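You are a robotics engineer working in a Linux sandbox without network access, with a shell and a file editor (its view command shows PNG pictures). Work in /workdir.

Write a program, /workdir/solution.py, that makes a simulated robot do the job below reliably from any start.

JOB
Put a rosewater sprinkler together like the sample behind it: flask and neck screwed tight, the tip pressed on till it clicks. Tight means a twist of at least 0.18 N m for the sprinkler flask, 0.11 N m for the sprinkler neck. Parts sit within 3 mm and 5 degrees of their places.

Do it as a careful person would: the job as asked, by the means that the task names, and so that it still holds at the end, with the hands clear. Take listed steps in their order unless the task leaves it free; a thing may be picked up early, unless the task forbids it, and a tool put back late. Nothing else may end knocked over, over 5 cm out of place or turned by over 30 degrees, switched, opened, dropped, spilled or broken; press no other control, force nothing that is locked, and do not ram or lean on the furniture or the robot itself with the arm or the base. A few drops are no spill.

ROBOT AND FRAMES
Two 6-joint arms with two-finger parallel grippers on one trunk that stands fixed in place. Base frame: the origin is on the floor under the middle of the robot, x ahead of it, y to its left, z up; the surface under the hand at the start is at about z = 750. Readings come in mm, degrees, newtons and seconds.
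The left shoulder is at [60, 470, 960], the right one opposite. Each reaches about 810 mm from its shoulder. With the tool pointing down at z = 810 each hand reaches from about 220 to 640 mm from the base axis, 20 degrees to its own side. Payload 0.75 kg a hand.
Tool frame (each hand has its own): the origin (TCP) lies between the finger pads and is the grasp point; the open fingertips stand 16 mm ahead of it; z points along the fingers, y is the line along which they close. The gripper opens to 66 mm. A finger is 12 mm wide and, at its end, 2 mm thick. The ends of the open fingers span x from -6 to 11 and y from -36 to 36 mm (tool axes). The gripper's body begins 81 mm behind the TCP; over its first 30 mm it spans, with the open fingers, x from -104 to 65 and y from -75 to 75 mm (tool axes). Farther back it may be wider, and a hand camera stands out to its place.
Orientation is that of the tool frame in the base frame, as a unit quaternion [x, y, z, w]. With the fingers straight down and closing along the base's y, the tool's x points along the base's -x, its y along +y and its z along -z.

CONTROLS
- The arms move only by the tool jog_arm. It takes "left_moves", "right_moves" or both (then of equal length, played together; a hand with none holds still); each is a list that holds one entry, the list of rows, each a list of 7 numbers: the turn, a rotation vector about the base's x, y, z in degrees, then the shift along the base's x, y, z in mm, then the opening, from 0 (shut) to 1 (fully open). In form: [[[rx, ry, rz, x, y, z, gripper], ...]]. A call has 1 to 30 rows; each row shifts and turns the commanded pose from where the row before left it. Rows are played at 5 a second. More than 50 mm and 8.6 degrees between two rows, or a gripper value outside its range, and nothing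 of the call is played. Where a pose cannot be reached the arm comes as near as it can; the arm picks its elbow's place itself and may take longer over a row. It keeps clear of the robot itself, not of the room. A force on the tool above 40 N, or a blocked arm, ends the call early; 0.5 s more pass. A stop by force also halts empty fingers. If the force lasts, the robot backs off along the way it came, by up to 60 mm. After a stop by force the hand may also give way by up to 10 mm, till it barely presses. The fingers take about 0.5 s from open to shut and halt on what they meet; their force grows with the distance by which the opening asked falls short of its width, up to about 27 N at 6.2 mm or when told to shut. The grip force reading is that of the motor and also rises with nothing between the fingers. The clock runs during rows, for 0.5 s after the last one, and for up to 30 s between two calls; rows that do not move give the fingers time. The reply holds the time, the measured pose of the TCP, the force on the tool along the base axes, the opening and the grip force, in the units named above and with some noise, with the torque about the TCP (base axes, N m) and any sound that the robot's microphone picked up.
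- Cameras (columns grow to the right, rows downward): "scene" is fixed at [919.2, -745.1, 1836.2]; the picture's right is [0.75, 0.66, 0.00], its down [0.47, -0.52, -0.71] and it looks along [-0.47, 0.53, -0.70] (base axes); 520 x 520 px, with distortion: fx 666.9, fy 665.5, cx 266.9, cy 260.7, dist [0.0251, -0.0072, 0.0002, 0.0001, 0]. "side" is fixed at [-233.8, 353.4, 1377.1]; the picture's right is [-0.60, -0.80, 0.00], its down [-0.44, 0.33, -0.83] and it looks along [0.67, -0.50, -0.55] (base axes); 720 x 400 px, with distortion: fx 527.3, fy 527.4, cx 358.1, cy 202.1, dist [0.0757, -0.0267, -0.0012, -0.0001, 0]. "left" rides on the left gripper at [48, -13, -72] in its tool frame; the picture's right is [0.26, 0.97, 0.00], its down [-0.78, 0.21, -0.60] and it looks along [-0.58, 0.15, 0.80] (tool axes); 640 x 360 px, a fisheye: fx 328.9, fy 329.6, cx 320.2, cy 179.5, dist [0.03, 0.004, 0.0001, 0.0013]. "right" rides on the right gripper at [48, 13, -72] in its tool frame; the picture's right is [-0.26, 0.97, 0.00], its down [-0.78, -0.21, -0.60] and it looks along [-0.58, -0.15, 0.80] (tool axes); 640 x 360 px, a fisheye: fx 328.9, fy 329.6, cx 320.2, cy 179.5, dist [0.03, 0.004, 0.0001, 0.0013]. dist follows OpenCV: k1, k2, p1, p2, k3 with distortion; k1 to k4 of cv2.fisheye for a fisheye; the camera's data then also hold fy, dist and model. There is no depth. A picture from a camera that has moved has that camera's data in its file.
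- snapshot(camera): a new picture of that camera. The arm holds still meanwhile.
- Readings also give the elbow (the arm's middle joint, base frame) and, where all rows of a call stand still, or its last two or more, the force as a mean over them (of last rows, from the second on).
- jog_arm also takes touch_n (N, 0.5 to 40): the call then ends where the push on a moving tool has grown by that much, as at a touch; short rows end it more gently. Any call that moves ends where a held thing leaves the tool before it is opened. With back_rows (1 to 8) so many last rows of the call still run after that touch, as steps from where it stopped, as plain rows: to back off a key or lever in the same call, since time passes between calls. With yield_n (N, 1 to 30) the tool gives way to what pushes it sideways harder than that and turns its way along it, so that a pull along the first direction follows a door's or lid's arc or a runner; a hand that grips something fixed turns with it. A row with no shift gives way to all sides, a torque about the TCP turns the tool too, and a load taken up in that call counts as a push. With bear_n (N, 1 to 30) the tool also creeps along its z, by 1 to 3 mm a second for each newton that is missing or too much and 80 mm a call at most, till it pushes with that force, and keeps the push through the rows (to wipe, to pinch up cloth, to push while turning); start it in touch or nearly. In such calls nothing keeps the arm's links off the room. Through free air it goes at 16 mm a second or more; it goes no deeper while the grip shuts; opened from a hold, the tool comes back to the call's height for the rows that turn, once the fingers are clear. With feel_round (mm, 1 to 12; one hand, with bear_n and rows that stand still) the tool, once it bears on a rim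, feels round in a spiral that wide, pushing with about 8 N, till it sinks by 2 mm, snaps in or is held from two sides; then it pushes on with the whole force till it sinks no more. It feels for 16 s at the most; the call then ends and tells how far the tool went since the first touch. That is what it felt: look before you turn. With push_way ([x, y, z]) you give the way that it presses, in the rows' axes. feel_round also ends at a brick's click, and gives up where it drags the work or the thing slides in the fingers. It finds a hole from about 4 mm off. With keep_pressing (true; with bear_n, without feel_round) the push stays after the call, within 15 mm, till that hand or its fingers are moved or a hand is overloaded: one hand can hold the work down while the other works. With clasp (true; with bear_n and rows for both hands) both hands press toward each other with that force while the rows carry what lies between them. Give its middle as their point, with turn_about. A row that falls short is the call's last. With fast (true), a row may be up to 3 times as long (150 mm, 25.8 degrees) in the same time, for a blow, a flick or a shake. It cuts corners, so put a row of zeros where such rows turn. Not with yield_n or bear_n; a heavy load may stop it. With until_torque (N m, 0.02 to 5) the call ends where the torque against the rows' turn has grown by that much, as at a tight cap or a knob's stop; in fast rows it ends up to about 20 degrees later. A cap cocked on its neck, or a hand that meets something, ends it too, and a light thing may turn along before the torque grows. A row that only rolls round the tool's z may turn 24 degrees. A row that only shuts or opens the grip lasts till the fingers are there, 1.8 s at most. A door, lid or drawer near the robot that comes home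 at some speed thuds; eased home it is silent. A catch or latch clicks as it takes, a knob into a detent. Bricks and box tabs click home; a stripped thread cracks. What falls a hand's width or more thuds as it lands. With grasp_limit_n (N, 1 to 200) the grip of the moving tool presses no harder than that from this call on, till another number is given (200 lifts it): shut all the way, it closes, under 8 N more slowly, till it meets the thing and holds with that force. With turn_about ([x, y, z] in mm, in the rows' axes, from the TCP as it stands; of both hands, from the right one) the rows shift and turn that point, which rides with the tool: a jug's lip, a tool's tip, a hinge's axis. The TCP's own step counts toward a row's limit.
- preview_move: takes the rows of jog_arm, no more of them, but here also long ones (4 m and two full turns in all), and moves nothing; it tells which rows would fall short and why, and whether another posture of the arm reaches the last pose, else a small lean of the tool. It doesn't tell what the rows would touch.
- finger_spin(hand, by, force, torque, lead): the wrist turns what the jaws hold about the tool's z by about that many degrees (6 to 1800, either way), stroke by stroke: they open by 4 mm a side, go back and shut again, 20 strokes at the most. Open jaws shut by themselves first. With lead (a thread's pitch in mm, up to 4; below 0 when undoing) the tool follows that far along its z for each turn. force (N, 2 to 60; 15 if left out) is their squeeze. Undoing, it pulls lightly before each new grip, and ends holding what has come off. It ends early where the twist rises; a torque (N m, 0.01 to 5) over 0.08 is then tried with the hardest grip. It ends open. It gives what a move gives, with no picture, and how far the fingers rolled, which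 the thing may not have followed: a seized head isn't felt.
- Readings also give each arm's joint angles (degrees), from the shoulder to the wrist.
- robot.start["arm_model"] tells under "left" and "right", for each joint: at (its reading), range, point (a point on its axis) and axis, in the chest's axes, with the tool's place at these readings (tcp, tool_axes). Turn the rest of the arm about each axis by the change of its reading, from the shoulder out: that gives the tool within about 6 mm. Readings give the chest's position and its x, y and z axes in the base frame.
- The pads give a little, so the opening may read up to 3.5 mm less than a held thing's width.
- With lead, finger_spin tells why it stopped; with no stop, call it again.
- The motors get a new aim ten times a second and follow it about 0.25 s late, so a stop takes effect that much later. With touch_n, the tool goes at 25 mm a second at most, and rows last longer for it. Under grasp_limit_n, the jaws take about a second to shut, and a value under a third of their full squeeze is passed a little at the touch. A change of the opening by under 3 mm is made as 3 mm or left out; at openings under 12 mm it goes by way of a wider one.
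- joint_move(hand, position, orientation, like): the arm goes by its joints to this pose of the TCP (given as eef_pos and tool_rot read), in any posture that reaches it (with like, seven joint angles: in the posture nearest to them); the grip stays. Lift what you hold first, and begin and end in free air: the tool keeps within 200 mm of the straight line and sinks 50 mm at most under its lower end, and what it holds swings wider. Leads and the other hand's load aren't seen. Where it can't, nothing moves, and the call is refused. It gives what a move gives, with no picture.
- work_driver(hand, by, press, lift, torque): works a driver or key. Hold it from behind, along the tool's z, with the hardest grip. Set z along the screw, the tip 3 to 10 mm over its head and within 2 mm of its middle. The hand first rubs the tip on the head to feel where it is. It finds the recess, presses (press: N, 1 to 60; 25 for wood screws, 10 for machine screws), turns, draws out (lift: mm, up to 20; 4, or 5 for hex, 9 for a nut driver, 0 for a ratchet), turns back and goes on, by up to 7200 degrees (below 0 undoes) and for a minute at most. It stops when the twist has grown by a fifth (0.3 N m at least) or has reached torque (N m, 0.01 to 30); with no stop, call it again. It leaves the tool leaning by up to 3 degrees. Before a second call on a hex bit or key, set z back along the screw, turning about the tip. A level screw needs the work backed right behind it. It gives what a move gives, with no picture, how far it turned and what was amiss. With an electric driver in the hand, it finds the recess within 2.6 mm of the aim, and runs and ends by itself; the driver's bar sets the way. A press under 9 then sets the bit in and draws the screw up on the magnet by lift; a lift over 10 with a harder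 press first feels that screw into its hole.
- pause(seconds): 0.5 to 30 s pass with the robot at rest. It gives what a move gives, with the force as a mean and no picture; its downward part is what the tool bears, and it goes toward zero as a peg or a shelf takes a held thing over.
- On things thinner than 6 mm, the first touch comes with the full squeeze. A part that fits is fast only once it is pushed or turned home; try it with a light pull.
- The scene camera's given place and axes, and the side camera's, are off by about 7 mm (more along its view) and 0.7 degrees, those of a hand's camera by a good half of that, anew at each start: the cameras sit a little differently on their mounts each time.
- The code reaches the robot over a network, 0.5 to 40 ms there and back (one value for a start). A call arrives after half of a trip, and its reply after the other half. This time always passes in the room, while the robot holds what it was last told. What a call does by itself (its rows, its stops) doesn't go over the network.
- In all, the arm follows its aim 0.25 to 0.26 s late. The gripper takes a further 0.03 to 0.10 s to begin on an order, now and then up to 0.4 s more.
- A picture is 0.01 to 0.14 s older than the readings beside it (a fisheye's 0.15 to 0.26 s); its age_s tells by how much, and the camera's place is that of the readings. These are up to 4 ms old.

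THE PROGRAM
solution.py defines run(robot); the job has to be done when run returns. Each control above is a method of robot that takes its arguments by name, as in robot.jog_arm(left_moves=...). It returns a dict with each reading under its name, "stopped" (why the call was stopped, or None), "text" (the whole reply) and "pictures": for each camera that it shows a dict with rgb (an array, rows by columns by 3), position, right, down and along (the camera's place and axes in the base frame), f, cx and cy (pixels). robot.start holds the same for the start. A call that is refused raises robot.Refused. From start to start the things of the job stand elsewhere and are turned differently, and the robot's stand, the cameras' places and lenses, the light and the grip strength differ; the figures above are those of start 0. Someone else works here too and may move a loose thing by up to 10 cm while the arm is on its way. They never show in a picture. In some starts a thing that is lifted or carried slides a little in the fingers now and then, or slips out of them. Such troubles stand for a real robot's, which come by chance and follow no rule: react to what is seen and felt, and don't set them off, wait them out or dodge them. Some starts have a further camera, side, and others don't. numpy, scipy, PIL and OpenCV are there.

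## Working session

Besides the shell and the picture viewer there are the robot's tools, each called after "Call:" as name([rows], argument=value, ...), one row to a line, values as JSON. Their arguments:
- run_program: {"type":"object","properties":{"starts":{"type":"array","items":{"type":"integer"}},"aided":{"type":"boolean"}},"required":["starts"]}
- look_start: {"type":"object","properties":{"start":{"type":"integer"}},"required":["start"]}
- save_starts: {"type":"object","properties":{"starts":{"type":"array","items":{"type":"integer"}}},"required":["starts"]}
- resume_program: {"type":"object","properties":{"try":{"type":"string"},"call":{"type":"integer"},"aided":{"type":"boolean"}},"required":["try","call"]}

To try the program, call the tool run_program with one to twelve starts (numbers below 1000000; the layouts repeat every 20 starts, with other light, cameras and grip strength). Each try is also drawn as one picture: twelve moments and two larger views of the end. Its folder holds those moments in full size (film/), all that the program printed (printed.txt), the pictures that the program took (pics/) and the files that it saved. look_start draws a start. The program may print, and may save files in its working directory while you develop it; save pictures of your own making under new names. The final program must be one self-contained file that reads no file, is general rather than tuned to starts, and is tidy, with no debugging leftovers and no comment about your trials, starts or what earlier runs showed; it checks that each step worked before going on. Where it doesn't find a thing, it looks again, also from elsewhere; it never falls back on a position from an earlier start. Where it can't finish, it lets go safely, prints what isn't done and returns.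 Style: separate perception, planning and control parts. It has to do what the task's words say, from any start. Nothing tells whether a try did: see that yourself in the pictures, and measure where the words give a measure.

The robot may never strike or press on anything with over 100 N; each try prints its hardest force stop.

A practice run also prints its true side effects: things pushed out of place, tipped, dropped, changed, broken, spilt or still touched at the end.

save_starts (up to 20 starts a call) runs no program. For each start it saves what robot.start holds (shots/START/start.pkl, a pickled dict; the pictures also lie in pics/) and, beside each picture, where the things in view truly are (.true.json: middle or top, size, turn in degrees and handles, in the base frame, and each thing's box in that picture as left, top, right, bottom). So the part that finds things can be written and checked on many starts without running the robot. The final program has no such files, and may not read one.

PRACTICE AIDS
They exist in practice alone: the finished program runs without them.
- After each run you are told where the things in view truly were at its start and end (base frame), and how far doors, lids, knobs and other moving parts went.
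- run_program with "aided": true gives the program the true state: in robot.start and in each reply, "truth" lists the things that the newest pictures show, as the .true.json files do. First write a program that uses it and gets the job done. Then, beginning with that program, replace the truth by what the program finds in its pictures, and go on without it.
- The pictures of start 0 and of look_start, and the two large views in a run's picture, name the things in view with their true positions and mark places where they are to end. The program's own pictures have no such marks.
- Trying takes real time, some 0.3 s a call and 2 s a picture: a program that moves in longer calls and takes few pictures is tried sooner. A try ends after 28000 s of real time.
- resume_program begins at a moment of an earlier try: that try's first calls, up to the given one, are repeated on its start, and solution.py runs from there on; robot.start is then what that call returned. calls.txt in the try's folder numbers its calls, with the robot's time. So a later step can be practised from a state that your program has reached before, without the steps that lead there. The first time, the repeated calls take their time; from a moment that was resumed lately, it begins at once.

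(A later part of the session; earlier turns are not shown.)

Call:
run_program(starts=[1,2,3,4], aided=true)

```text
start 1: the program ran to its end; ended at 628 s after 400 calls; force stops 0; side effects: sp neck is still touched; picture: runs/028_start1/film.png
truly, at the start (base frame, mm): sprinkler foot middle [459.0, 1.0, 783.0], turned 78.0 degrees; copper bead middle [362.0, -175.0, 777.0], turned 117.0 degrees; green petal collar middle [389.0, 184.0, 775.0], turned 70.0 degrees; sprinkler flask middle [420.0, 269.0, 808.0], turned 70.0 degrees; sprinkler neck middle [389.0, -228.0, 811.0], turned 117.0 degrees; pierced sprinkler tip middle [335.0, -121.0, 776.0], turned 117.0 degrees; long peg board middle [362.0, -175.0, 764.0], turned -63.0 degrees; small peg board middle [404.0, 227.0, 764.0], turned -110.0 degrees; water jug middle [400.0, -400.0, 855.0], turned -70.0 degrees; sample sprinkler middle [629.0, 205.0, 879.0], turned 91.0 degrees; sample sign middle [582.0, 54.0, 769.0], turned -120.0 degrees
truly, at the end (base frame, mm): sprinkler foot middle [338.0, 43.0, 790.0], turned 24.0 degrees; copper bead middle [341.0, 41.0, 805.0], turned 164.0 degrees; green petal collar middle [351.0, 27.0, 888.0], turned 12.0 degrees; sprinkler flask middle [347.0, 32.0, 857.0], turned -4.0 degrees; sprinkler neck middle [357.0, 18.0, 942.0], turned 81.0 degrees; pierced sprinkler tip middle [335.0, -121.0, 776.0], turned 116.0 degrees; small peg board middle [404.0, 227.0, 764.0], turned -110.0 degrees; sample sign middle [582.0, 54.0, 769.0], turned -120.0 degrees; long peg board middle [362.0, -175.0, 764.0], turned -64.0 degrees; water jug middle [400.0, -400.0, 855.0], turned -70.0 degrees; sample sprinkler middle [629.0, 205.0, 879.0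], turned 91.0 degrees; white paper wrapper middle [721.0, 222.0, 751.0], its own corners [[725.0, 197.0, 750.0], [744.0, 232.0, 750.0], [717.0, 247.0, 750.0], [699.0, 211.0, 750.0]], 100% lying open
 [1.9, 0.6, 8.6] Tz 0.01 gap 6.7 1195.2814997317917 T y127 t0 z889
     neck #374 rel [-0.03 -0.06 85.19] tilt 0.4 z 925.6 roll -110.4 lag -1.1 F [8.0, -7.4, 11.8] Tz 0.11 gap 3.5 1207.2814997317917 T y126 t1 z889
     neck #375 rel [-0.03 -0.06 85.19] tilt 0.4 z 925.4 roll -114.0 lag -1.5 F [4.6, -3.9, 8.4] Tz 0.19 gap 3.5 1211.2814997317917 T y123 t1 z889
     neck #376 rel [-0.03 -0.06 85.19] tilt 0.4 z 925.4 roll -118.3 lag -1.2 F [6.2, -6.3, 10.3] Tz 0.13 gap 3.5 1215.2814997317917 T y119 t1 z889
     neck #377 rel [-0.03 -0.06 85.19] tilt 0.4 z 925.2 roll -122.4 lag -1.1 F [2.4, -1.8, 6.2] Tz 0.12 gap 3.5 1219.2814997317917 T y114 t1 z889
     neck #378 rel [-0.03 -0.06 85.19] tilt 0.4 z 924.9 roll -126.6 lag -0.9 F [0.1, -0.4, 7.7] Tz 0.15 gap 3.5 1223.2814997317917 T y110 t1 z889
     neck #379 rel [-0.03 -0.06 85.19] tilt 0.4 z 925.1 roll -130.6 lag -0.8 F [0.0, -1.0, 4.8] Tz 0.1 gap 3.5 1227.2814997317917 T y105 t1 z889
     neck #380 rel [-0.03 -0.06 85.19] tilt 0.4 z 924.7 roll -134.7 lag -0.8 F [6.6, -13.4, 12.4] Tz 0.12 gap 3.2 1231.2814997317917 T y102 t1 z889
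     neck #381 rel [-0.03 -0.06 85.19] tilt 0.4 z 924.6 roll -138.6 lag -0.9 F [0.5, -3.1, 7.5] Tz 0.11 gap 3.2 1235.2814997317917 T y98 t0 z889
     neck #382 rel [-0.03 -0.06 85.19] tilt 0.4 z 924.4 roll -142.6 lag -0.8 F [0.8, -5.9, 8.9] Tz 0.08 gap 3.2 1239.2814997317917 T y94 t0 z889
     neck #383 rel [-0.03 -0.06 85.19] tilt 0.4 z 924.3 roll -146.7 lag -0.8 F [-0.2, -5.6, 9.4] Tz 0.11 gap 2.9 1243.2814997317917 T y93 t0 z889
     neck #384 rel [-0.03 -0.06 85.19] tilt 0.4 z 924.4 roll -150.8 lag -0.7 F [-0.8, -3.3, 10.4] Tz 0.08 gap 2.9 1247.2814997317917 T y89 t0 z889
     neck #384 rel [-0.03 -0.06 85.19] tilt 0.4 z 924.4 roll -150.8 lag -0.7 F [-0.8, -3.3, 10.4] Tz 0.08 gap 2.9 1247.2814997317917 T y89 t0 z889
   MOVED #389 foot [333.0, 49.0, 783.0] [334.0, 45.0, 788.0] -7.0 8
   MOVED #389 bead [334.0, 49.0, 799.0] [336.0, 43.0, 803.0] -7.0 8
   MOVED #389 collar [334.0, 49.0, 883.0] [338.0, 31.0, 887.0] -7.0 8
   MOVED #389 flask [333.0, 49.0, 852.0] [336.0, 35.0, 856.0] -6.0 8
  look 90 #391 l smal:0.52 coll:0.07 flas:0.02 neck:0.02 foot:0.01 fing:0.40
  look 91 #393 l smal:0.53 coll:0.01 flas:0.01 neck:0.04 foot:0.03 fing:0.45
   MOVED #397 bead [336.0, 40.0, 805.0] [341.0, 41.0, 805.0] -1.0 12
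   MOVED #397 collar [340.0, 24.0, 888.0] [351.0, 27.0, 888.0] 0.0 12
   MOVED #397 flask [338.0, 30.0, 857.0] [347.0, 32.0, 857.0] 0.0 12
SETBACK the neck is not in the left hand

start 2: the program ran to its end; ended at 780 s after 504 calls; force stops 0; side effects: none; picture: runs/028_start2/film.png
truly, at the start (base frame, mm): sprinkler foot middle [459.0, 79.0, 783.0], turned 96.0 degrees; copper bead middle [368.0, -118.0, 777.0], turned 116.0 degrees; green petal collar middle [406.0, 200.0, 775.0], turned 77.0 degrees; sprinkler flask middle [427.0, 287.0, 808.0], turned 77.0 degrees; sprinkler neck middle [395.0, -172.0, 811.0], turned 116.0 degrees; pierced sprinkler tip middle [341.0, -64.0, 776.0], turned 116.0 degrees; long peg board middle [368.0, -118.0, 764.0], turned -64.0 degrees; water jug middle [400.0, -350.0, 855.0], turned -70.0 degrees; small peg board middle [417.0, 244.0, 764.0], turned -103.0 degrees; sample sprinkler middle [592.0, 290.0, 879.0], turned 84.0 degrees; sample sign middle [534.0, 130.0, 769.0], turned -80.0 degrees
truly, at the end (base frame, mm): sprinkler foot middle [314.0, 60.0, 783.0], turned 119.0 degrees; copper bead middle [314.0, 60.0, 799.0], turned -174.0 degrees; green petal collar middle [313.0, 59.0, 883.0], turned 29.0 degrees; sprinkler flask middle [314.0, 60.0, 852.0], turned 42.0 degrees; sprinkler neck middle [314.0, 60.0, 938.0], turned 120.0 degrees; pierced sprinkler tip middle [314.0, 60.0, 993.0], turned 125.0 degrees; water jug middle [400.0, -350.0, 855.0], turned -70.0 degrees; small peg board middle [416.0, 244.0, 764.0], turned -103.0 degrees; long peg board middle [368.0, -119.0, 764.0], turned -64.0 degrees; sample sprinkler middle [592.0, 290.0, 879.0], turned 84.0 degrees
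.33 24.87] [-19.66  -0.2 ]
  look 105 #474 r long:0.50 tip:0.20 foot:0.34 hold [ 5.75  0.03 24.89] [-19.14  -0.25]
TOOK tip right
  look 106 #478 r smal:0.44 neck:0.28 tip:0.24 hold [ 5.68 -0.07 24.91] [-18.52   0.  ]
  look 107 #479 l smal:0.41 coll:0.36 flas:0.37 long:0.39 neck:0.42 bead:0.54 tip:0.37 foot:0.33 fing:0.50
     tip #479 rel [  3.1   -0.01 125.81] tilt 0.2 z 1040.9 roll -0.4 lag -0.4 F [-4.0, -10.4, -4.2] Tz 0.01 gap 26.2 T y124 t2 z1014
  look 108 #481 r smal:0.41 neck:0.27 tip:0.23 hold [ 5.66 -0.09 24.95] [-18.45   0.09]
  look 109 #482 l smal:0.37 coll:0.33 flas:0.36 long:0.37 neck:0.40 bead:0.52 tip:0.28 foot:0.32 fing:0.48
     tip #482 rel [  1.21  -0.06 115.39] tilt 0.7 z 1030.4 roll -0.5 lag -0.6 F [8.3, 17.0, 4.8] Tz -0.01 gap 26.2 T y124 t1 z1004
  look 110 #484 r smal:0.40 neck:0.28 tip:0.22 hold [ 5.61 -0.11 24.99] [-18.37   0.17]
  look 111 #485 l smal:0.39 coll:0.34 flas:0.34 long:0.38 neck:0.42 bead:0.53 tip:0.22 foot:0.32 fing:0.48
     tip #485 rel [-0.75 -1.57 99.18] tilt 0.3 z 1014.3 roll -0.7 lag -0.4 F [1.2, 2.6, 0.8] Tz 0.0 gap 26.2 T y125 t2 z987
     tip #488 rel [ 0.14  0.36 99.31] tilt 0.2 z 1014.4 roll -0.7 lag -0.1 F [7.2, 16.2, 4.1] Tz 0.0 gap 26.2 T y125 t2 z988
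     tip #489 rel [ 0.14  0.36 99.61] tilt 0.3 z 1014.7 roll -0.7 lag -0.1 F [5.3, 9.1, 0.3] Tz -0.03 gap 26.2 T y125 t2 z989
     tip #490 rel [ 0.22 -0.03 96.89] tilt 0.2 z 1012.0 roll -0.7 lag -0.1 F [0.6, 0.9, 3.4] Tz -0.03 gap 26.2 T y125 t2 z986
  look 112 #491 r smal:0.50 neck:0.32 tip:0.23 hold [ 5.55 -0.13 25.02] [-18.21   0.37]
  look 113 #492 l smal:0.39 coll:0.34 flas:0.37 long:0.35 neck:0.43 bead:0.53 tip:0.25 foot:0.34 fing:0.49
     tip #492 rel [ 0.16  0.33 97.32] tilt 0.3 z 1012.3 roll -0.7 lag -0.1 F [0.6, 0.9, 3.4] Tz -0.03 gap 26.2 T y125 t2 z986
     tip #493 rel [-0.  0. 96.] tilt 0.0 z 1009.2 roll -0.7 lag -0.3 F [5.0, 10.0, 13.8] Tz -0.03 gap 26.2 6 T y125 t2 z983
     tip #494 rel [-0.  0. 96.] tilt 0.0 z 1008.5 roll -0.7 lag -0.4 F [2.9, 6.6, 16.2] Tz 0.01 gap 26.2 9 T y125 t2 z982
   !#495 heard: snap
     tip #495 rel [-0.  0. 96.] tilt 0.0 z 1004.7 roll -0.8 lag -0.3 F [-1.1, -3.0, 13.7] Tz -0.05 gap 26.2 11 T y125 t1 z979
CLICK True
  look 114 #500 r smal:0.39 neck:0.27 tip:0.23 fing:0.59
  look 115 #501 l smal:0.39 coll:0.32 flas:0.36 long:0.37 neck:0.45 bead:0.52 tip:0.43 foot:0.34 fing:0.47
     tip #501 rel [ 0.02 -0.02 89.73] tilt 0.0 z 1039.7 roll -0.8 lag -0.3 F [3.0, 4.6, 2.3] Tz -0.02 gap 52.1 T y125 t0 z979
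DONE

start 3: the program ran to its end; ended at 281 s after 155 calls; force stops 0; side effects: none; picture: runs/028_start3/film.png
truly, at the start (base frame, mm): sprinkler foot middle [429.0, -29.0, 783.0], turned 103.0 degrees; copper bead middle [374.0, -192.0, 777.0], turned 96.0 degrees; green petal collar middle [332.0, 81.0, 775.0], turned 83.0 degrees; sprinkler flask middle [343.0, 171.0, 808.0], turned 83.0 degrees; sprinkler neck middle [380.0, -251.0, 811.0], turned 96.0 degrees; pierced sprinkler tip middle [368.0, -132.0, 776.0], turned 96.0 degrees; water jug middle [400.0, -450.0, 855.0], turned -70.0 degrees; small peg board middle [338.0, 126.0, 764.0], turned -97.0 degrees; long peg board middle [374.0, -192.0, 764.0], turned -84.0 degrees; sample sign middle [556.0, 58.0, 769.0], turned -68.0 degrees; sample sprinkler middle [654.0, 84.0, 879.0], turned 120.0 degrees
truly, at the end (base frame, mm): sprinkler foot middle [321.0, -38.0, 783.0], turned 93.0 degrees; copper bead middle [321.0, -38.0, 799.0], turned 93.0 degrees; green petal collar middle [331.0, 83.0, 775.0], turned 84.0 degrees; sprinkler flask middle [321.0, -38.0, 856.0], turned 67.0 degrees; sprinkler neck middle [380.0, -251.0, 811.0], turned 96.0 degrees; pierced sprinkler tip middle [368.0, -132.0, 776.0], turned 96.0 degrees; long peg board middle [374.0, -192.0, 764.0], turned -84.0 degrees; small peg board middle [336.0, 128.0, 764.0], turned -96.0 degrees; sample sign middle [556.0, 58.0, 769.0], turned -68.0 degrees; sample sprinkler middle [654.0, 84.0, 879.0], turned 120.0 degrees; water jug middle [400.0, -450.0, 855.0], turned -70.0 degrees
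[ 1.02 -0.15]
  look 35 #110 r smal:0.33 flas:0.28 long:0.37 neck:0.35 bead:0.33 tip:0.28 foot:0.31 fing:0.56
     flask #110 rel [-4.36  2.06 88.97] tilt 0.9 z 881.8 roll -2.2 lag -0.0 F [-2.4, 5.4, -1.9] Tz 0.04 gap 56.5 T y66 t2 z837
  look 36 #112 l smal:0.33 flas:0.25 long:0.41 neck:0.37 foot:0.36 fing:0.48 hold [-1.51  0.05 42.77] [ 1.   -0.13]
  look 37 #113 r smal:0.30 flas:0.30 long:0.39 neck:0.36 bead:0.40 tip:0.30 foot:0.32 fing:0.56
     flask #113 rel [ 0.35  1.4  78.37] tilt 0.7 z 871.2 roll -2.2 lag 0.2 F [-4.9, 10.1, -2.7] Tz -0.04 gap 56.5 T y67 t1 z827
  look 38 #115 l smal:0.33 flas:0.25 long:0.41 neck:0.36 foot:0.38 fing:0.48 hold [-1.51  0.05 42.78] [ 0.99 -0.12]
  look 39 #116 r smal:0.28 flas:0.31 long:0.39 neck:0.35 bead:0.43 tip:0.28 foot:0.32 fing:0.55
     flask #116 rel [ 0.69 -0.51 73.09] tilt 0.2 z 865.9 roll -2.1 lag 0.1 F [9.7, -18.2, -2.5] Tz 0.03 gap 56.5 T y67 t1 z822
     flask #120 rel [ 0.71 -0.98 67.36] tilt 0.2 z 860.1 roll -2.2 lag 0.1 F [5.5, -10.6, -2.8] Tz 0.03 gap 56.5 T y67 t1 z816
     flask #121 rel [ 0.86 -1.15 67.45] tilt 0.2 z 860.2 roll -2.2 lag 0.1 F [6.6, -12.6, -3.1] Tz -0.04 gap 56.5 T y67 t1 z816
     flask #122 rel [ 0.64 -0.19 63.26] tilt 0.1 z 856.0 roll -2.2 lag 0.1 F [1.6, -1.8, -0.1] Tz -0.01 gap 56.5 T y67 t1 z812
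     flask #123 rel [ 0.72 -0.18 60.65] tilt 0.3 z 853.4 roll -2.0 lag -0.1 F [2.8, -5.1, 11.1] Tz 0.02 gap 56.5 T y67 t0 z810
  look 40 #124 l smal:0.34 flas:0.24 long:0.44 neck:0.36 foot:0.38 fing:0.50 hold [-1.81 -0.04 42.73] [ 1.54 -0.06]
  look 41 #125 r smal:0.28 flas:0.38 long:0.39 neck:0.39 bead:0.43 tip:0.28 foot:0.35 fing:0.53
     flask #125 rel [ 0.28 -0.4  60.3 ] tilt 0.7 z 853.0 roll -2.0 lag -0.1 F [2.8, -5.1, 11.1] Tz 0.02 gap 56.5 T y67 t0 z810
  look 42 #130 l flas:0.26 long:0.46 neck:0.37 tip:0.40 foot:0.45 fing:0.51
  look 43 #131 r smal:0.27 flas:0.34 long:0.38 neck:0.37 bead:0.42 tip:0.29 foot:0.34 fing:0.58
     flask #131 rel [ 0.03  0.02 60.36] tilt 0.1 z 932.4 roll -2.0 lag 0.1 F [8.2, -15.5, 0.5] Tz -0.02 gap 66.1 T y67 t0 z810
  look 44 #137 r smal:0.30 coll:0.04 flas:0.29 long:0.51 tip:0.42 foot:0.43 fing:0.57
  look 45 #141 r smal:0.36 flas:0.26 long:0.54 neck:0.36 tip:0.43 foot:0.47 fing:0.22
  look 46 #143 r smal:0.27 coll:0.06 flas:0.22 long:0.53 neck:0.32 tip:0.39 foot:0.46 fing:0.22
     flask #149 rel [-0.07  0.   59.94] tilt 0.0 z 853.5 roll -159.3 lag 0.0 F [-0.8, -2.1, 12.1] Tz 0.01 gap 56.9 0.0 T y67 t0 z810
SETBACK the right hand finds no way

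start 4: the program ran to its end; ended at 84 s after 38 calls; force stops 0; side effects: none; picture: runs/028_start4/film.png
truly, at the start (base frame, mm): sprinkler foot middle [462.0, -33.0, 783.0], turned 68.0 degrees; copper bead middle [350.0, -215.0, 777.0], turned 111.0 degrees; green petal collar middle [382.0, 145.0, 775.0], turned 57.0 degrees; sprinkler flask middle [432.0, 221.0, 808.0], turned 57.0 degrees; sprinkler neck middle [372.0, -270.0, 811.0], turned 111.0 degrees; pierced sprinkler tip middle [328.0, -159.0, 776.0], turned 111.0 degrees; small peg board middle [407.0, 183.0, 764.0], turned -123.0 degrees; sample sign middle [527.0, 163.0, 769.0], turned -95.0 degrees; long peg board middle [350.0, -215.0, 764.0], turned -69.0 degrees; water jug middle [400.0, -450.0, 855.0], turned -70.0 degrees; sample sprinkler middle [670.0, 55.0, 879.0], turned 70.0 degrees; white paper wrapper middle [721.0, 172.0, 751.0], its own corners [[725.0, 147.0, 750.0], [744.0, 182.0, 750.0], [717.0, 197.0, 750.0], [699.0, 161.0, 750.0]], 100% lying open
truly, at the end (base frame, mm): sprinkler foot middle [416.0, -10.0, 783.0], turned 67.0 degrees; copper bead middle [350.0, -215.0, 777.0], turned 111.0 degrees; green petal collar middle [382.0, 145.0, 775.0], turned 57.0 degrees; sprinkler flask middle [432.0, 221.0, 808.0], turned 57.0 degrees; sprinkler neck middle [372.0, -270.0, 811.0], turned 111.0 degrees; pierced sprinkler tip middle [328.0, -159.0, 776.0], turned 111.0 degrees; sample sign middle [527.0, 163.0, 769.0], turned -95.0 degrees; long peg board middle [350.0, -215.0, 764.0], turned -69.0 degrees; small peg board middle [407.0, 183.0, 764.0], turned -123.0 degrees; sample sprinkler middle [670.0, 55.0, 879.0], turned 70.0 degrees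; white paper wrapper middle [721.0, 172.0, 751.0], its own corners [[725.0, 147.0, 750.0], [744.0, 182.0, 750.0], [717.0, 197.0, 750.0], [699.0, 161.0, 750.0]], 100% lying open; red and green broom middle [765.0, -121.0, 774.0], turned 16.0 degrees; water jug middle [400.0, -450.0, 855.0], turned -70.0 degrees
site [329.09 -33.21 750.  ] [457.6  -32.05 749.98]
  look 9 #26 r foot:0.01 fing:0.66
  look 10 #28 r foot:0.01 fing:0.67
  look 11 #30 r foot:0.01 fing:0.67
SETBACK the foot is not in the right hand
```

```bash
cd /workdir && cut -c1-190 runs/028_start1/printed.txt | grep -v "^  look" | sed -n '1,200p' | sed 's/  */ /g' | awk 'NR<6 || NR>14' | head -90
```

```text
site [353.37 48.42 750. ] [455.92 0.43 749.96]
 foot #35 rel [356.34 44.2 752.62] tilt 0.7 z 799.8 roll 3.1 lag -0.3 F [6.2, -9.0, -10.7] Tz 0.0 gap 23.2 T y73 t0 z751
 foot #36 rel [355.21 45.96 750.97] tilt 0.9 z 798.2 roll 2.7 lag -0.1 F [6.0, -10.1, -0.3] Tz -0.04 gap 23.2 T y73 t0 z750
foot at [354.99 46.78 750.01] [358.0, 47.0, 783.0]
TOOK bead right
TOOK flask left
 flask #109 rel [-0.37 2.15 92.13] tilt 0.8 z 886.2 roll 2.4 lag -0.2 F [-2.7, 3.7, -1.8] Tz 0.0 gap 56.3 T y64 t1 z840
 flask #112 rel [ 0.58 -0.75 82.49] tilt 0.3 z 876.5 roll 2.3 lag -0.4 F [1.0, -2.3, 0.8] Tz 0.01 gap 56.3 T y64 t1 z831
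 flask #115 rel [ 0.77 -0.07 74.89] tilt 0.1 z 868.9 roll 2.2 lag -0.2 F [-0.1, 0.4, 0.5] Tz 0.0 gap 56.3 T y64 t1 z824
 flask #120 rel [ 0.43 -0.67 63.33] tilt 0.2 z 857.3 roll 2.4 lag -0.5 F [1.0, -3.2, 0.4] Tz -0.02 gap 56.3 T y64 t1 z812
 flask #121 rel [ 0.73 -0.51 60.33] tilt 0.2 z 854.3 roll 2.3 lag -0.4 F [-0.1, 0.4, 4.9] Tz -0.01 gap 56.3 T y64 t0 z810
 flask #123 rel [ 0.31 -0.25 60.3 ] tilt 0.5 z 854.3 roll 2.3 lag -0.4 F [-0.1, 0.4, 4.9] Tz -0.01 gap 56.3 T y64 t0 z810
 flask #127 rel [ 0. 0. 59.9] tilt 0.0 z 853.9 roll -149.6 lag -0.5 F [5.7, -9.8, 11.7] Tz -0.01 gap 56.3 151.81719019570252 T y-87 t0 z809
 flask #143 rel [ 0.18 0.17 60.27] tilt 0.7 z 853.1 roll -148.9 lag -0.8 F [-0.6, -0.1, 7.5] Tz 0.0 gap 56.0 462.84993728261236 T y-38 t0 z808
 flask #159 rel [ 0.19 0.23 59.4 ] tilt 0.7 z 850.9 roll -149.3 lag -0.5 F [1.5, -1.4, 12.0] Tz 0.01 gap 56.3 774.3545109552126 T y9 t0 z807
 flask #174 rel [ 0.18 0.25 58.52] tilt 0.8 z 850.2 roll -113.9 lag -0.2 F [-3.2, 6.0, 14.8] Tz 0.06 gap 56.3 1050.7748275716538 T y92 t0 z806
 flask #175 rel [ 0.18 0.25 58.52] tilt 0.8 z 850.1 roll -125.3 lag -0.8 F [-0.9, 0.5, 18.1] Tz 0.08 gap 56.3 1062.7748275716538 T y81 t0 z806
 flask #176 rel [ 0.18 0.25 58.52] tilt 0.8 z 850.1 roll -129.7 lag -0.4 F [1.5, -1.4, 17.9] Tz 0.01 gap 56.3 1066.7748275716538 T y76 t0 z806
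 flask #177 rel [ 0.18 0.25 58.52] tilt 0.8 z 850.0 roll -141.8 lag -0.3 F [2.6, -3.7, 18.0] Tz 0.02 gap 56.3 1078.7748275716538 T y64 t0 z806
 flask #178 rel [ 0.18 0.25 58.52] tilt 0.8 z 850.0 roll -153.1 lag -1.0 F [0.0, 0.2, 15.3] Tz 0.16 gap 56.3 1090.7748275716538 T y53 t0 z806
 flask #178 rel [ 0.18 0.25 58.52] tilt 0.8 z 850.0 roll -153.1 lag -1.0 F [0.0, 0.2, 15.3] Tz 0.16 gap 56.3 1090.7748275716538 T y53 t0 z806
 flask #195 rel [ 0.18 0.26 57.44] tilt 0.8 z 850.9 roll 152.4 lag -2.0 F [-3.2, 2.7, 14.9] Tz 0.37 gap 56.3 1102.7748275716538 T y43 t0 z806
 flask #196 rel [ 0.18 0.26 57.44] tilt 0.8 z 850.9 roll 148.8 lag -2.4 F [3.4, -5.3, 17.2] Tz 0.37 gap 56.3 1106.7748275716538 T y39 t0 z806
 flask #196 rel [ 0.18 0.26 57.44] tilt 0.8 z 850.9 roll 148.8 lag -2.4 F [3.4, -5.3, 17.2] Tz 0.37 gap 56.3 1106.7748275716538 T y39 t0 z806
 flask #201 rel [ 0.19 0.25 57.46] tilt 0.8 z 924.1 roll 148.9 lag 0.0 F [-0.2, -0.3, -5.3] Tz 0.03 gap 66.1 T y39 t0 z806
TOOK collar left
 collar #223 rel [ -3.2 -0.17 120.32] tilt 0.8 z 942.3 roll 2.4 lag -0.3 F [-3.7, 6.7, -1.5] Tz 0.0 gap 38.6 T y56 t1 z925
 collar #226 rel [ 1.53 -1.22 108.89] tilt 0.9 z 930.6 roll 2.1 lag -0.4 F [1.7, -1.3, 2.3] Tz -0.02 gap 38.6 T y56 t1 z913
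 collar #229 rel [ 0.66 0.05 99.97] tilt 0.8 z 921.6 roll 2.2 lag -0.3 F [2.7, -1.7, 3.6] Tz 0.02 gap 38.6 T y56 t1 z904
 collar #232 rel [ 0.1 -0.75 88.35] tilt 0.8 z 910.0 roll 2.2 lag -0.4 F [-0.5, -0.4, 2.8] Tz 0.03 gap 38.6 T y56 t1 z893
 collar #233 rel [ 0.25 -0.92 72.7 ] tilt 0.8 z 894.4 roll 2.2 lag -0.3 F [3.5, -4.5, 8.9] Tz -0.01 gap 38.6 T y56 t1 z878
 collar #235 rel [ 0.18 0.01 72.81] tilt 0.7 z 894.4 roll 2.2 lag -0.3 F [3.5, -4.5, 8.9] Tz -0.01 gap 38.6 T y56 t1 z878
 collar #241 rel [ 0.05 0.02 72.8 ] tilt 0.1 z 917.9 roll 2.1 lag -0.4 F [0.3, -0.6, -4.3] Tz 0.02 gap 64.7 T y56 t0 z878
TOOK neck right
 neck #265 rel [ -4.56 2.63 114.18] tilt 0.5 z 963.5 roll -2.6 lag 0.1 F [1.2, 2.5, 0.1] Tz -0.01 gap 14.5 T y141 t1 z920
 neck #268 rel [ 1.44 -0.1 105.85] tilt 0.6 z 955.1 roll -2.3 lag 0.3 F [8.4, 15.6, 0.8] Tz 0.04 gap 14.5 T y140 t0 z911
 neck #271 rel [ 0.87 -0.58 98.78] tilt 0.6 z 948.1 roll -1.9 lag -0.1 F [6.3, 9.8, -0.6] Tz 0.0 gap 14.5 T y140 t0 z904
 neck #276 rel [-0.29 -0.36 87.41] tilt 0.8 z 936.7 roll -2.0 lag -0.1 F [1.5, 3.6, 4.9] Tz -0.01 gap 14.5 T y140 t0 z893
 neck #278 rel [-0.36 0.19 87.83] tilt 0.7 z 937.1 roll -2.0 lag -0.1 F [1.5, 3.6, 4.9] Tz -0.01 gap 14.5 T y140 t0 z893
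 neck #284 rel [-0.1 -0.04 87.63] tilt 0.5 z 1022.8 roll -2.0 lag 0.0 F [-0.4, -0.9, -3.8] Tz 0.03 gap 39.4 T y140 t0 z893
 neck #304 rel [-0.1 0.03 87.54] tilt 0.4 z 932.7 roll -149.2 lag -0.7 F [-2.6, 1.9, 11.0] Tz 0.01 gap 14.8 311.29504940068364 T y-172 t0 z892
 neck #318 rel [-0.06 -0.03 87.2 ] tilt 0.4 z 932.8 roll -149.5 lag -0.6 F [2.3, -2.0, 11.5] Tz 0.02 gap 14.5 622.4817043816921 T y-124 t0 z891
 neck #334 rel [-0.04 -0.05 86.33] tilt 0.4 z 931.8 roll -149.6 lag -0.3 F [2.6, -4.7, 15.4] Tz 0.0 gap 14.5 933.9009740538079 T y-76 t0 z890
 neck #351 rel [-0.03 -0.06 85.19] tilt 0.4 z 933.0 roll 45.0 lag -0.5 F [-4.7, 6.1, 13.3] Tz 0.04 gap 14.2 1051.2814997317917 T y167 t0 z889
 neck #352 rel [-0.03 -0.06 85.19] tilt 0.4 z 932.9 roll 33.1 lag -0.6 F [-0.7, 1.9, 17.6] Tz 0.0 gap 14.2 1063.2814997317917 T y156 t0 z889
 neck #353 rel [-0.03 -0.06 85.19] tilt 0.4 z 932.9 roll 20.7 lag -0.2 F [3.5, -4.9, 17.8] Tz 0.04 gap 14.2 1075.2814997317917 T y143 t0 z889
 neck #354 rel [-0.03 -0.06 85.19] tilt 0.4 z 932.6 roll 9.7 lag -1.2 F [-1.5, 2.1, 16.0] Tz 0.11 gap 14.2 1087.2814997317917 T y134 t0 z889
 neck #355 rel [-0.03 -0.06 85.19] tilt 0.4 z 932.1 roll 4.9 lag -0.4 F [0.6, -0.5, 14.4] Tz 0.06 gap 14.5 1091.2814997317917 T y134 t0 z889
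 neck #356 rel [-0.03 -0.06 85.19] tilt 0.4 z 931.3 roll -6.3 lag -1.2 F [0.2, 0.0, 15.3] Tz 0.16 gap 14.5 1103.2814997317917 T y131 t0 z889
 neck #357 rel [-0.03 -0.06 85.19] tilt 0.4 z 931.1 roll -10.1 lag -1.4 F [-2.0, 2.7, 12.7] Tz 0.15 gap 14.5 1107.2814997317917 T y130 t0 z889
 neck #358 rel [-0.03 -0.06 85.19] tilt 0.4 z 930.8 roll -14.5 lag -1.0 F [0.0, -0.6, 14.5] Tz 0.15 gap 14.5 1111.2814997317917 T y129 t0 z889
 neck #359 rel [-0.03 -0.06 85.19] tilt 0.4 z 930.5 roll -18.7 lag -0.8 F [-0.1, 0.2, 13.4] Tz 0.08 gap 14.5 1115.2814997317917 T y129 t0 z889
 neck #360 rel [-0.03 -0.06 85.19] tilt 0.4 z 930.2 roll -22.8 lag -0.7 F [-4.7, 5.4, 10.9] Tz 0.07 gap 14.5 1119.2814997317917 T y129 t0 z889
 neck #361 rel [-0.03 -0.06 85.19] tilt 0.4 z 929.7 roll -34.0 lag -1.5 F [-4.1, 5.8, 10.0] Tz 0.17 gap 14.5 1131.2814997317917 T y127 t0 z889
 neck #362 rel [-0.03 -0.06 85.19] tilt 0.4 z 929.2 roll -38.3 lag -1.2 F [3.5, -6.1, 16.0] Tz 0.14 gap 14.5 1135.2814997317917 T y126 t0 z889
 neck #363 rel [-0.03 -0.06 85.19] tilt 0.4 z 929.1 roll -42.4 lag -1.1 F [0.7, -0.3, 12.3] Tz 0.12 gap 14.8 1139.2814997317917 T y126 t0 z889
 neck #364 rel [-0.03 -0.06 85.19] tilt 0.4 z 928.9 roll -46.7 lag -0.8 F [0.9, -1.2, 12.4] Tz 0.05 gap 14.5 1143.2814997317917 T y126 t0 z889
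 neck #365 rel [-0.03 -0.06 85.19] tilt 0.4 z 928.4 roll -58.2 lag -1.3 F [-1.3, 0.9, 7.6] Tz 0.17 gap 14.8 1155.2814997317917 T y126 t0 z889
 neck #366 rel [-0.03 -0.06 85.19] tilt 0.4 z 928.3 roll -62.4 lag -1.1 F [-0.6, 0.3, 10.3] Tz 0.11 gap 14.8 1159.2814997317917 T y126 t0 z889
 neck #367 rel [-0.03 -0.06 85.19] tilt 0.4 z 928.0 roll -66.7 lag -0.8 F [5.1, -7.4, 14.7] Tz 0.12 gap 14.8 1163.2814997317917 T y126 t0 z889
 neck #368 rel [-0.03 -0.06 85.19] tilt 0.4 z 927.7 roll -70.6 lag -0.9 F [-1.6, 1.7, 9.9] Tz 0.1 gap 14.8 1167.2814997317917 T y125 t0 z889
 neck #369 rel [-0.03 -0.06 85.19] tilt 0.4 z 927.7 roll -74.3 lag -1.1 F [-0.7, 2.1, 8.3] Tz 0.08 gap 14.8 1171.2814997317917 T y125 t0 z889
 neck #370 rel [-0.03 -0.06 85.19] tilt 0.4 z 927.7 roll -78.3 lag -1.2 F [-0.2, 1.9, 9.4] Tz 0.17 gap 14.8 1175.2814997317917 T y125 t0 z889
 neck #371 rel [-0.03 -0.06 85.19] tilt 0.4 z 927.7 roll -82.0 lag -1.5 F [3.2, -4.1, 11.9] Tz 0.18 gap 14.8 1179.2814997317917 T y125 t0 z889
 neck #372 rel [-0.03 -0.06 85.19] tilt 0.4 z 927.7 roll -86.8 lag -0.7 F [3.4, -2.8, 10.7] Tz 0.05 gap 14.5 1183.2814997317917 T y125 t0 z889
 MOVED #373 foot [360.0, 46.0, 784.0] [355.0, 47.0, 784.0] 2.0 0
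 MOVED #373 collar [361.0, 46.0, 883.0] [356.0, 47.0, 883.0] 3.0 0
 MOVED #373 flask [360.0, 46.0, 852.0] [355.0, 47.0, 852.0] 2.0 0
 neck #373 rel [-0.03 -0.06 85.19] tilt 0.4 z 926.0 roll -99.2 lag -0.3 F [1.9, 0.6, 8.6] Tz 0.01 gap 6.7 1195.2814997317917 T y127 t0 z889
 neck #374 rel [-0.03 -0.06 85.19] tilt 0.4 z 925.6 roll -110.4 lag -1.1 F [8.0, -7.4, 11.8] Tz 0.11 gap 3.5 1207.2814997317917 T y126 t1 z889
 neck #375 rel [-0.03 -0.06 85.19] tilt 0.4 z 925.4 roll -114.0 lag -1.5 F [4.6, -3.9, 8.4] Tz 0.19 gap 3.5 1211.2814997317917 T y123 t1 z889
 neck #376 rel [-0.03 -0.06 85.19] tilt 0.4 z 925.4 roll -118.3 lag -1.2 F [6.2, -6.3, 10.3] Tz 0.13 gap 3.5 1215.2814997317917 T y119 t1 z889
 neck #377 rel [-0.03 -0.06 85.19] tilt 0.4 z 925.2 roll -122.4 lag -1.1 F [2.4, -1.8, 6.2] Tz 0.12 gap 3.5 1219.2814997317917 T y114 t1 z889
 neck #378 rel [-0.03 -0.06 85.19] tilt 0.4 z 924.9 roll -126.6 lag -0.9 F [0.1, -0.4, 7.7] Tz 0.15 gap 3.5 1223.2814997317917 T y110 t1 z889
 neck #379 rel [-0.03 -0.06 85.19] tilt 0.4 z 925.1 roll -130.6 lag -0.8 F [0.0, -1.0, 4.8] Tz 0.1 gap 3.5 1227.2814997317917 T y105 t1 z889
 neck #380 rel [-0.03 -0.06 85.19] tilt 0.4 z 924.7 roll -134.7 lag -0.8 F [6.6, -13.4, 12.4] Tz 0.12 gap 3.2 1231.2814997317917 T y102 t1 z889
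 neck #381 rel [-0.03 -0.06 85.19] tilt 0.4 z 924.6 roll -138.6 lag -0.9 F [0.5, -3.1, 7.5] Tz 0.11 gap 3.2 1235.2814997317917 T y98 t0 z889
 neck #382 rel [-0.03 -0.06 85.19] tilt 0.4 z 924.4 roll -142.6 lag -0.8 F [0.8, -5.9, 8.9] Tz 0.08 gap 3.2 1239.2814997317917 T y94 t0 z889
 neck #383 rel [-0.03 -0.06 85.19] tilt 0.4 z 924.3 roll -146.7 lag -0.8 F [-0.2, -5.6, 9.4] Tz 0.11 gap 2.9 1243.2814997317917 T y93 t0 z889
 neck #384 rel [-0.03 -0.06 85.19] tilt 0.4 z 924.4 roll -150.8 lag -0.7 F [-0.8, -3.3, 10.4] Tz 0.08 gap 2.9 1247.2814997317917 T y89 t0 z889
 neck #384 rel [-0.03 -0.06 85.19] tilt 0.4 z 924.4 roll -150.8 lag -0.7 F [-0.8, -3.3, 10.4] Tz 0.08 gap 2.9 1247.2814997317917 T y89 t0 z889
 MOVED #389 foot [333.0, 49.0, 783.0] [334.0, 45.0, 788.0] -7.0 8
 MOVED #389 bead [334.0, 49.0, 799.0] [336.0, 43.0, 803.0] -7.0 8
 MOVED #389 collar [334.0, 49.0, 883.0] [338.0, 31.0, 887.0] -7.0 8
 MOVED #389 flask [333.0, 49.0, 852.0] [336.0, 35.0, 856.0] -6.0 8
 MOVED #397 bead [336.0, 40.0, 805.0] [341.0, 41.0, 805.0] -1.0 12
 MOVED #397 collar [340.0, 24.0, 888.0] [351.0, 27.0, 888.0] 0.0 12
 MOVED #397 flask [338.0, 30.0, 857.0] [347.0, 32.0, 857.0] 0.0 12
SETBACK the neck is not in the left hand
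```

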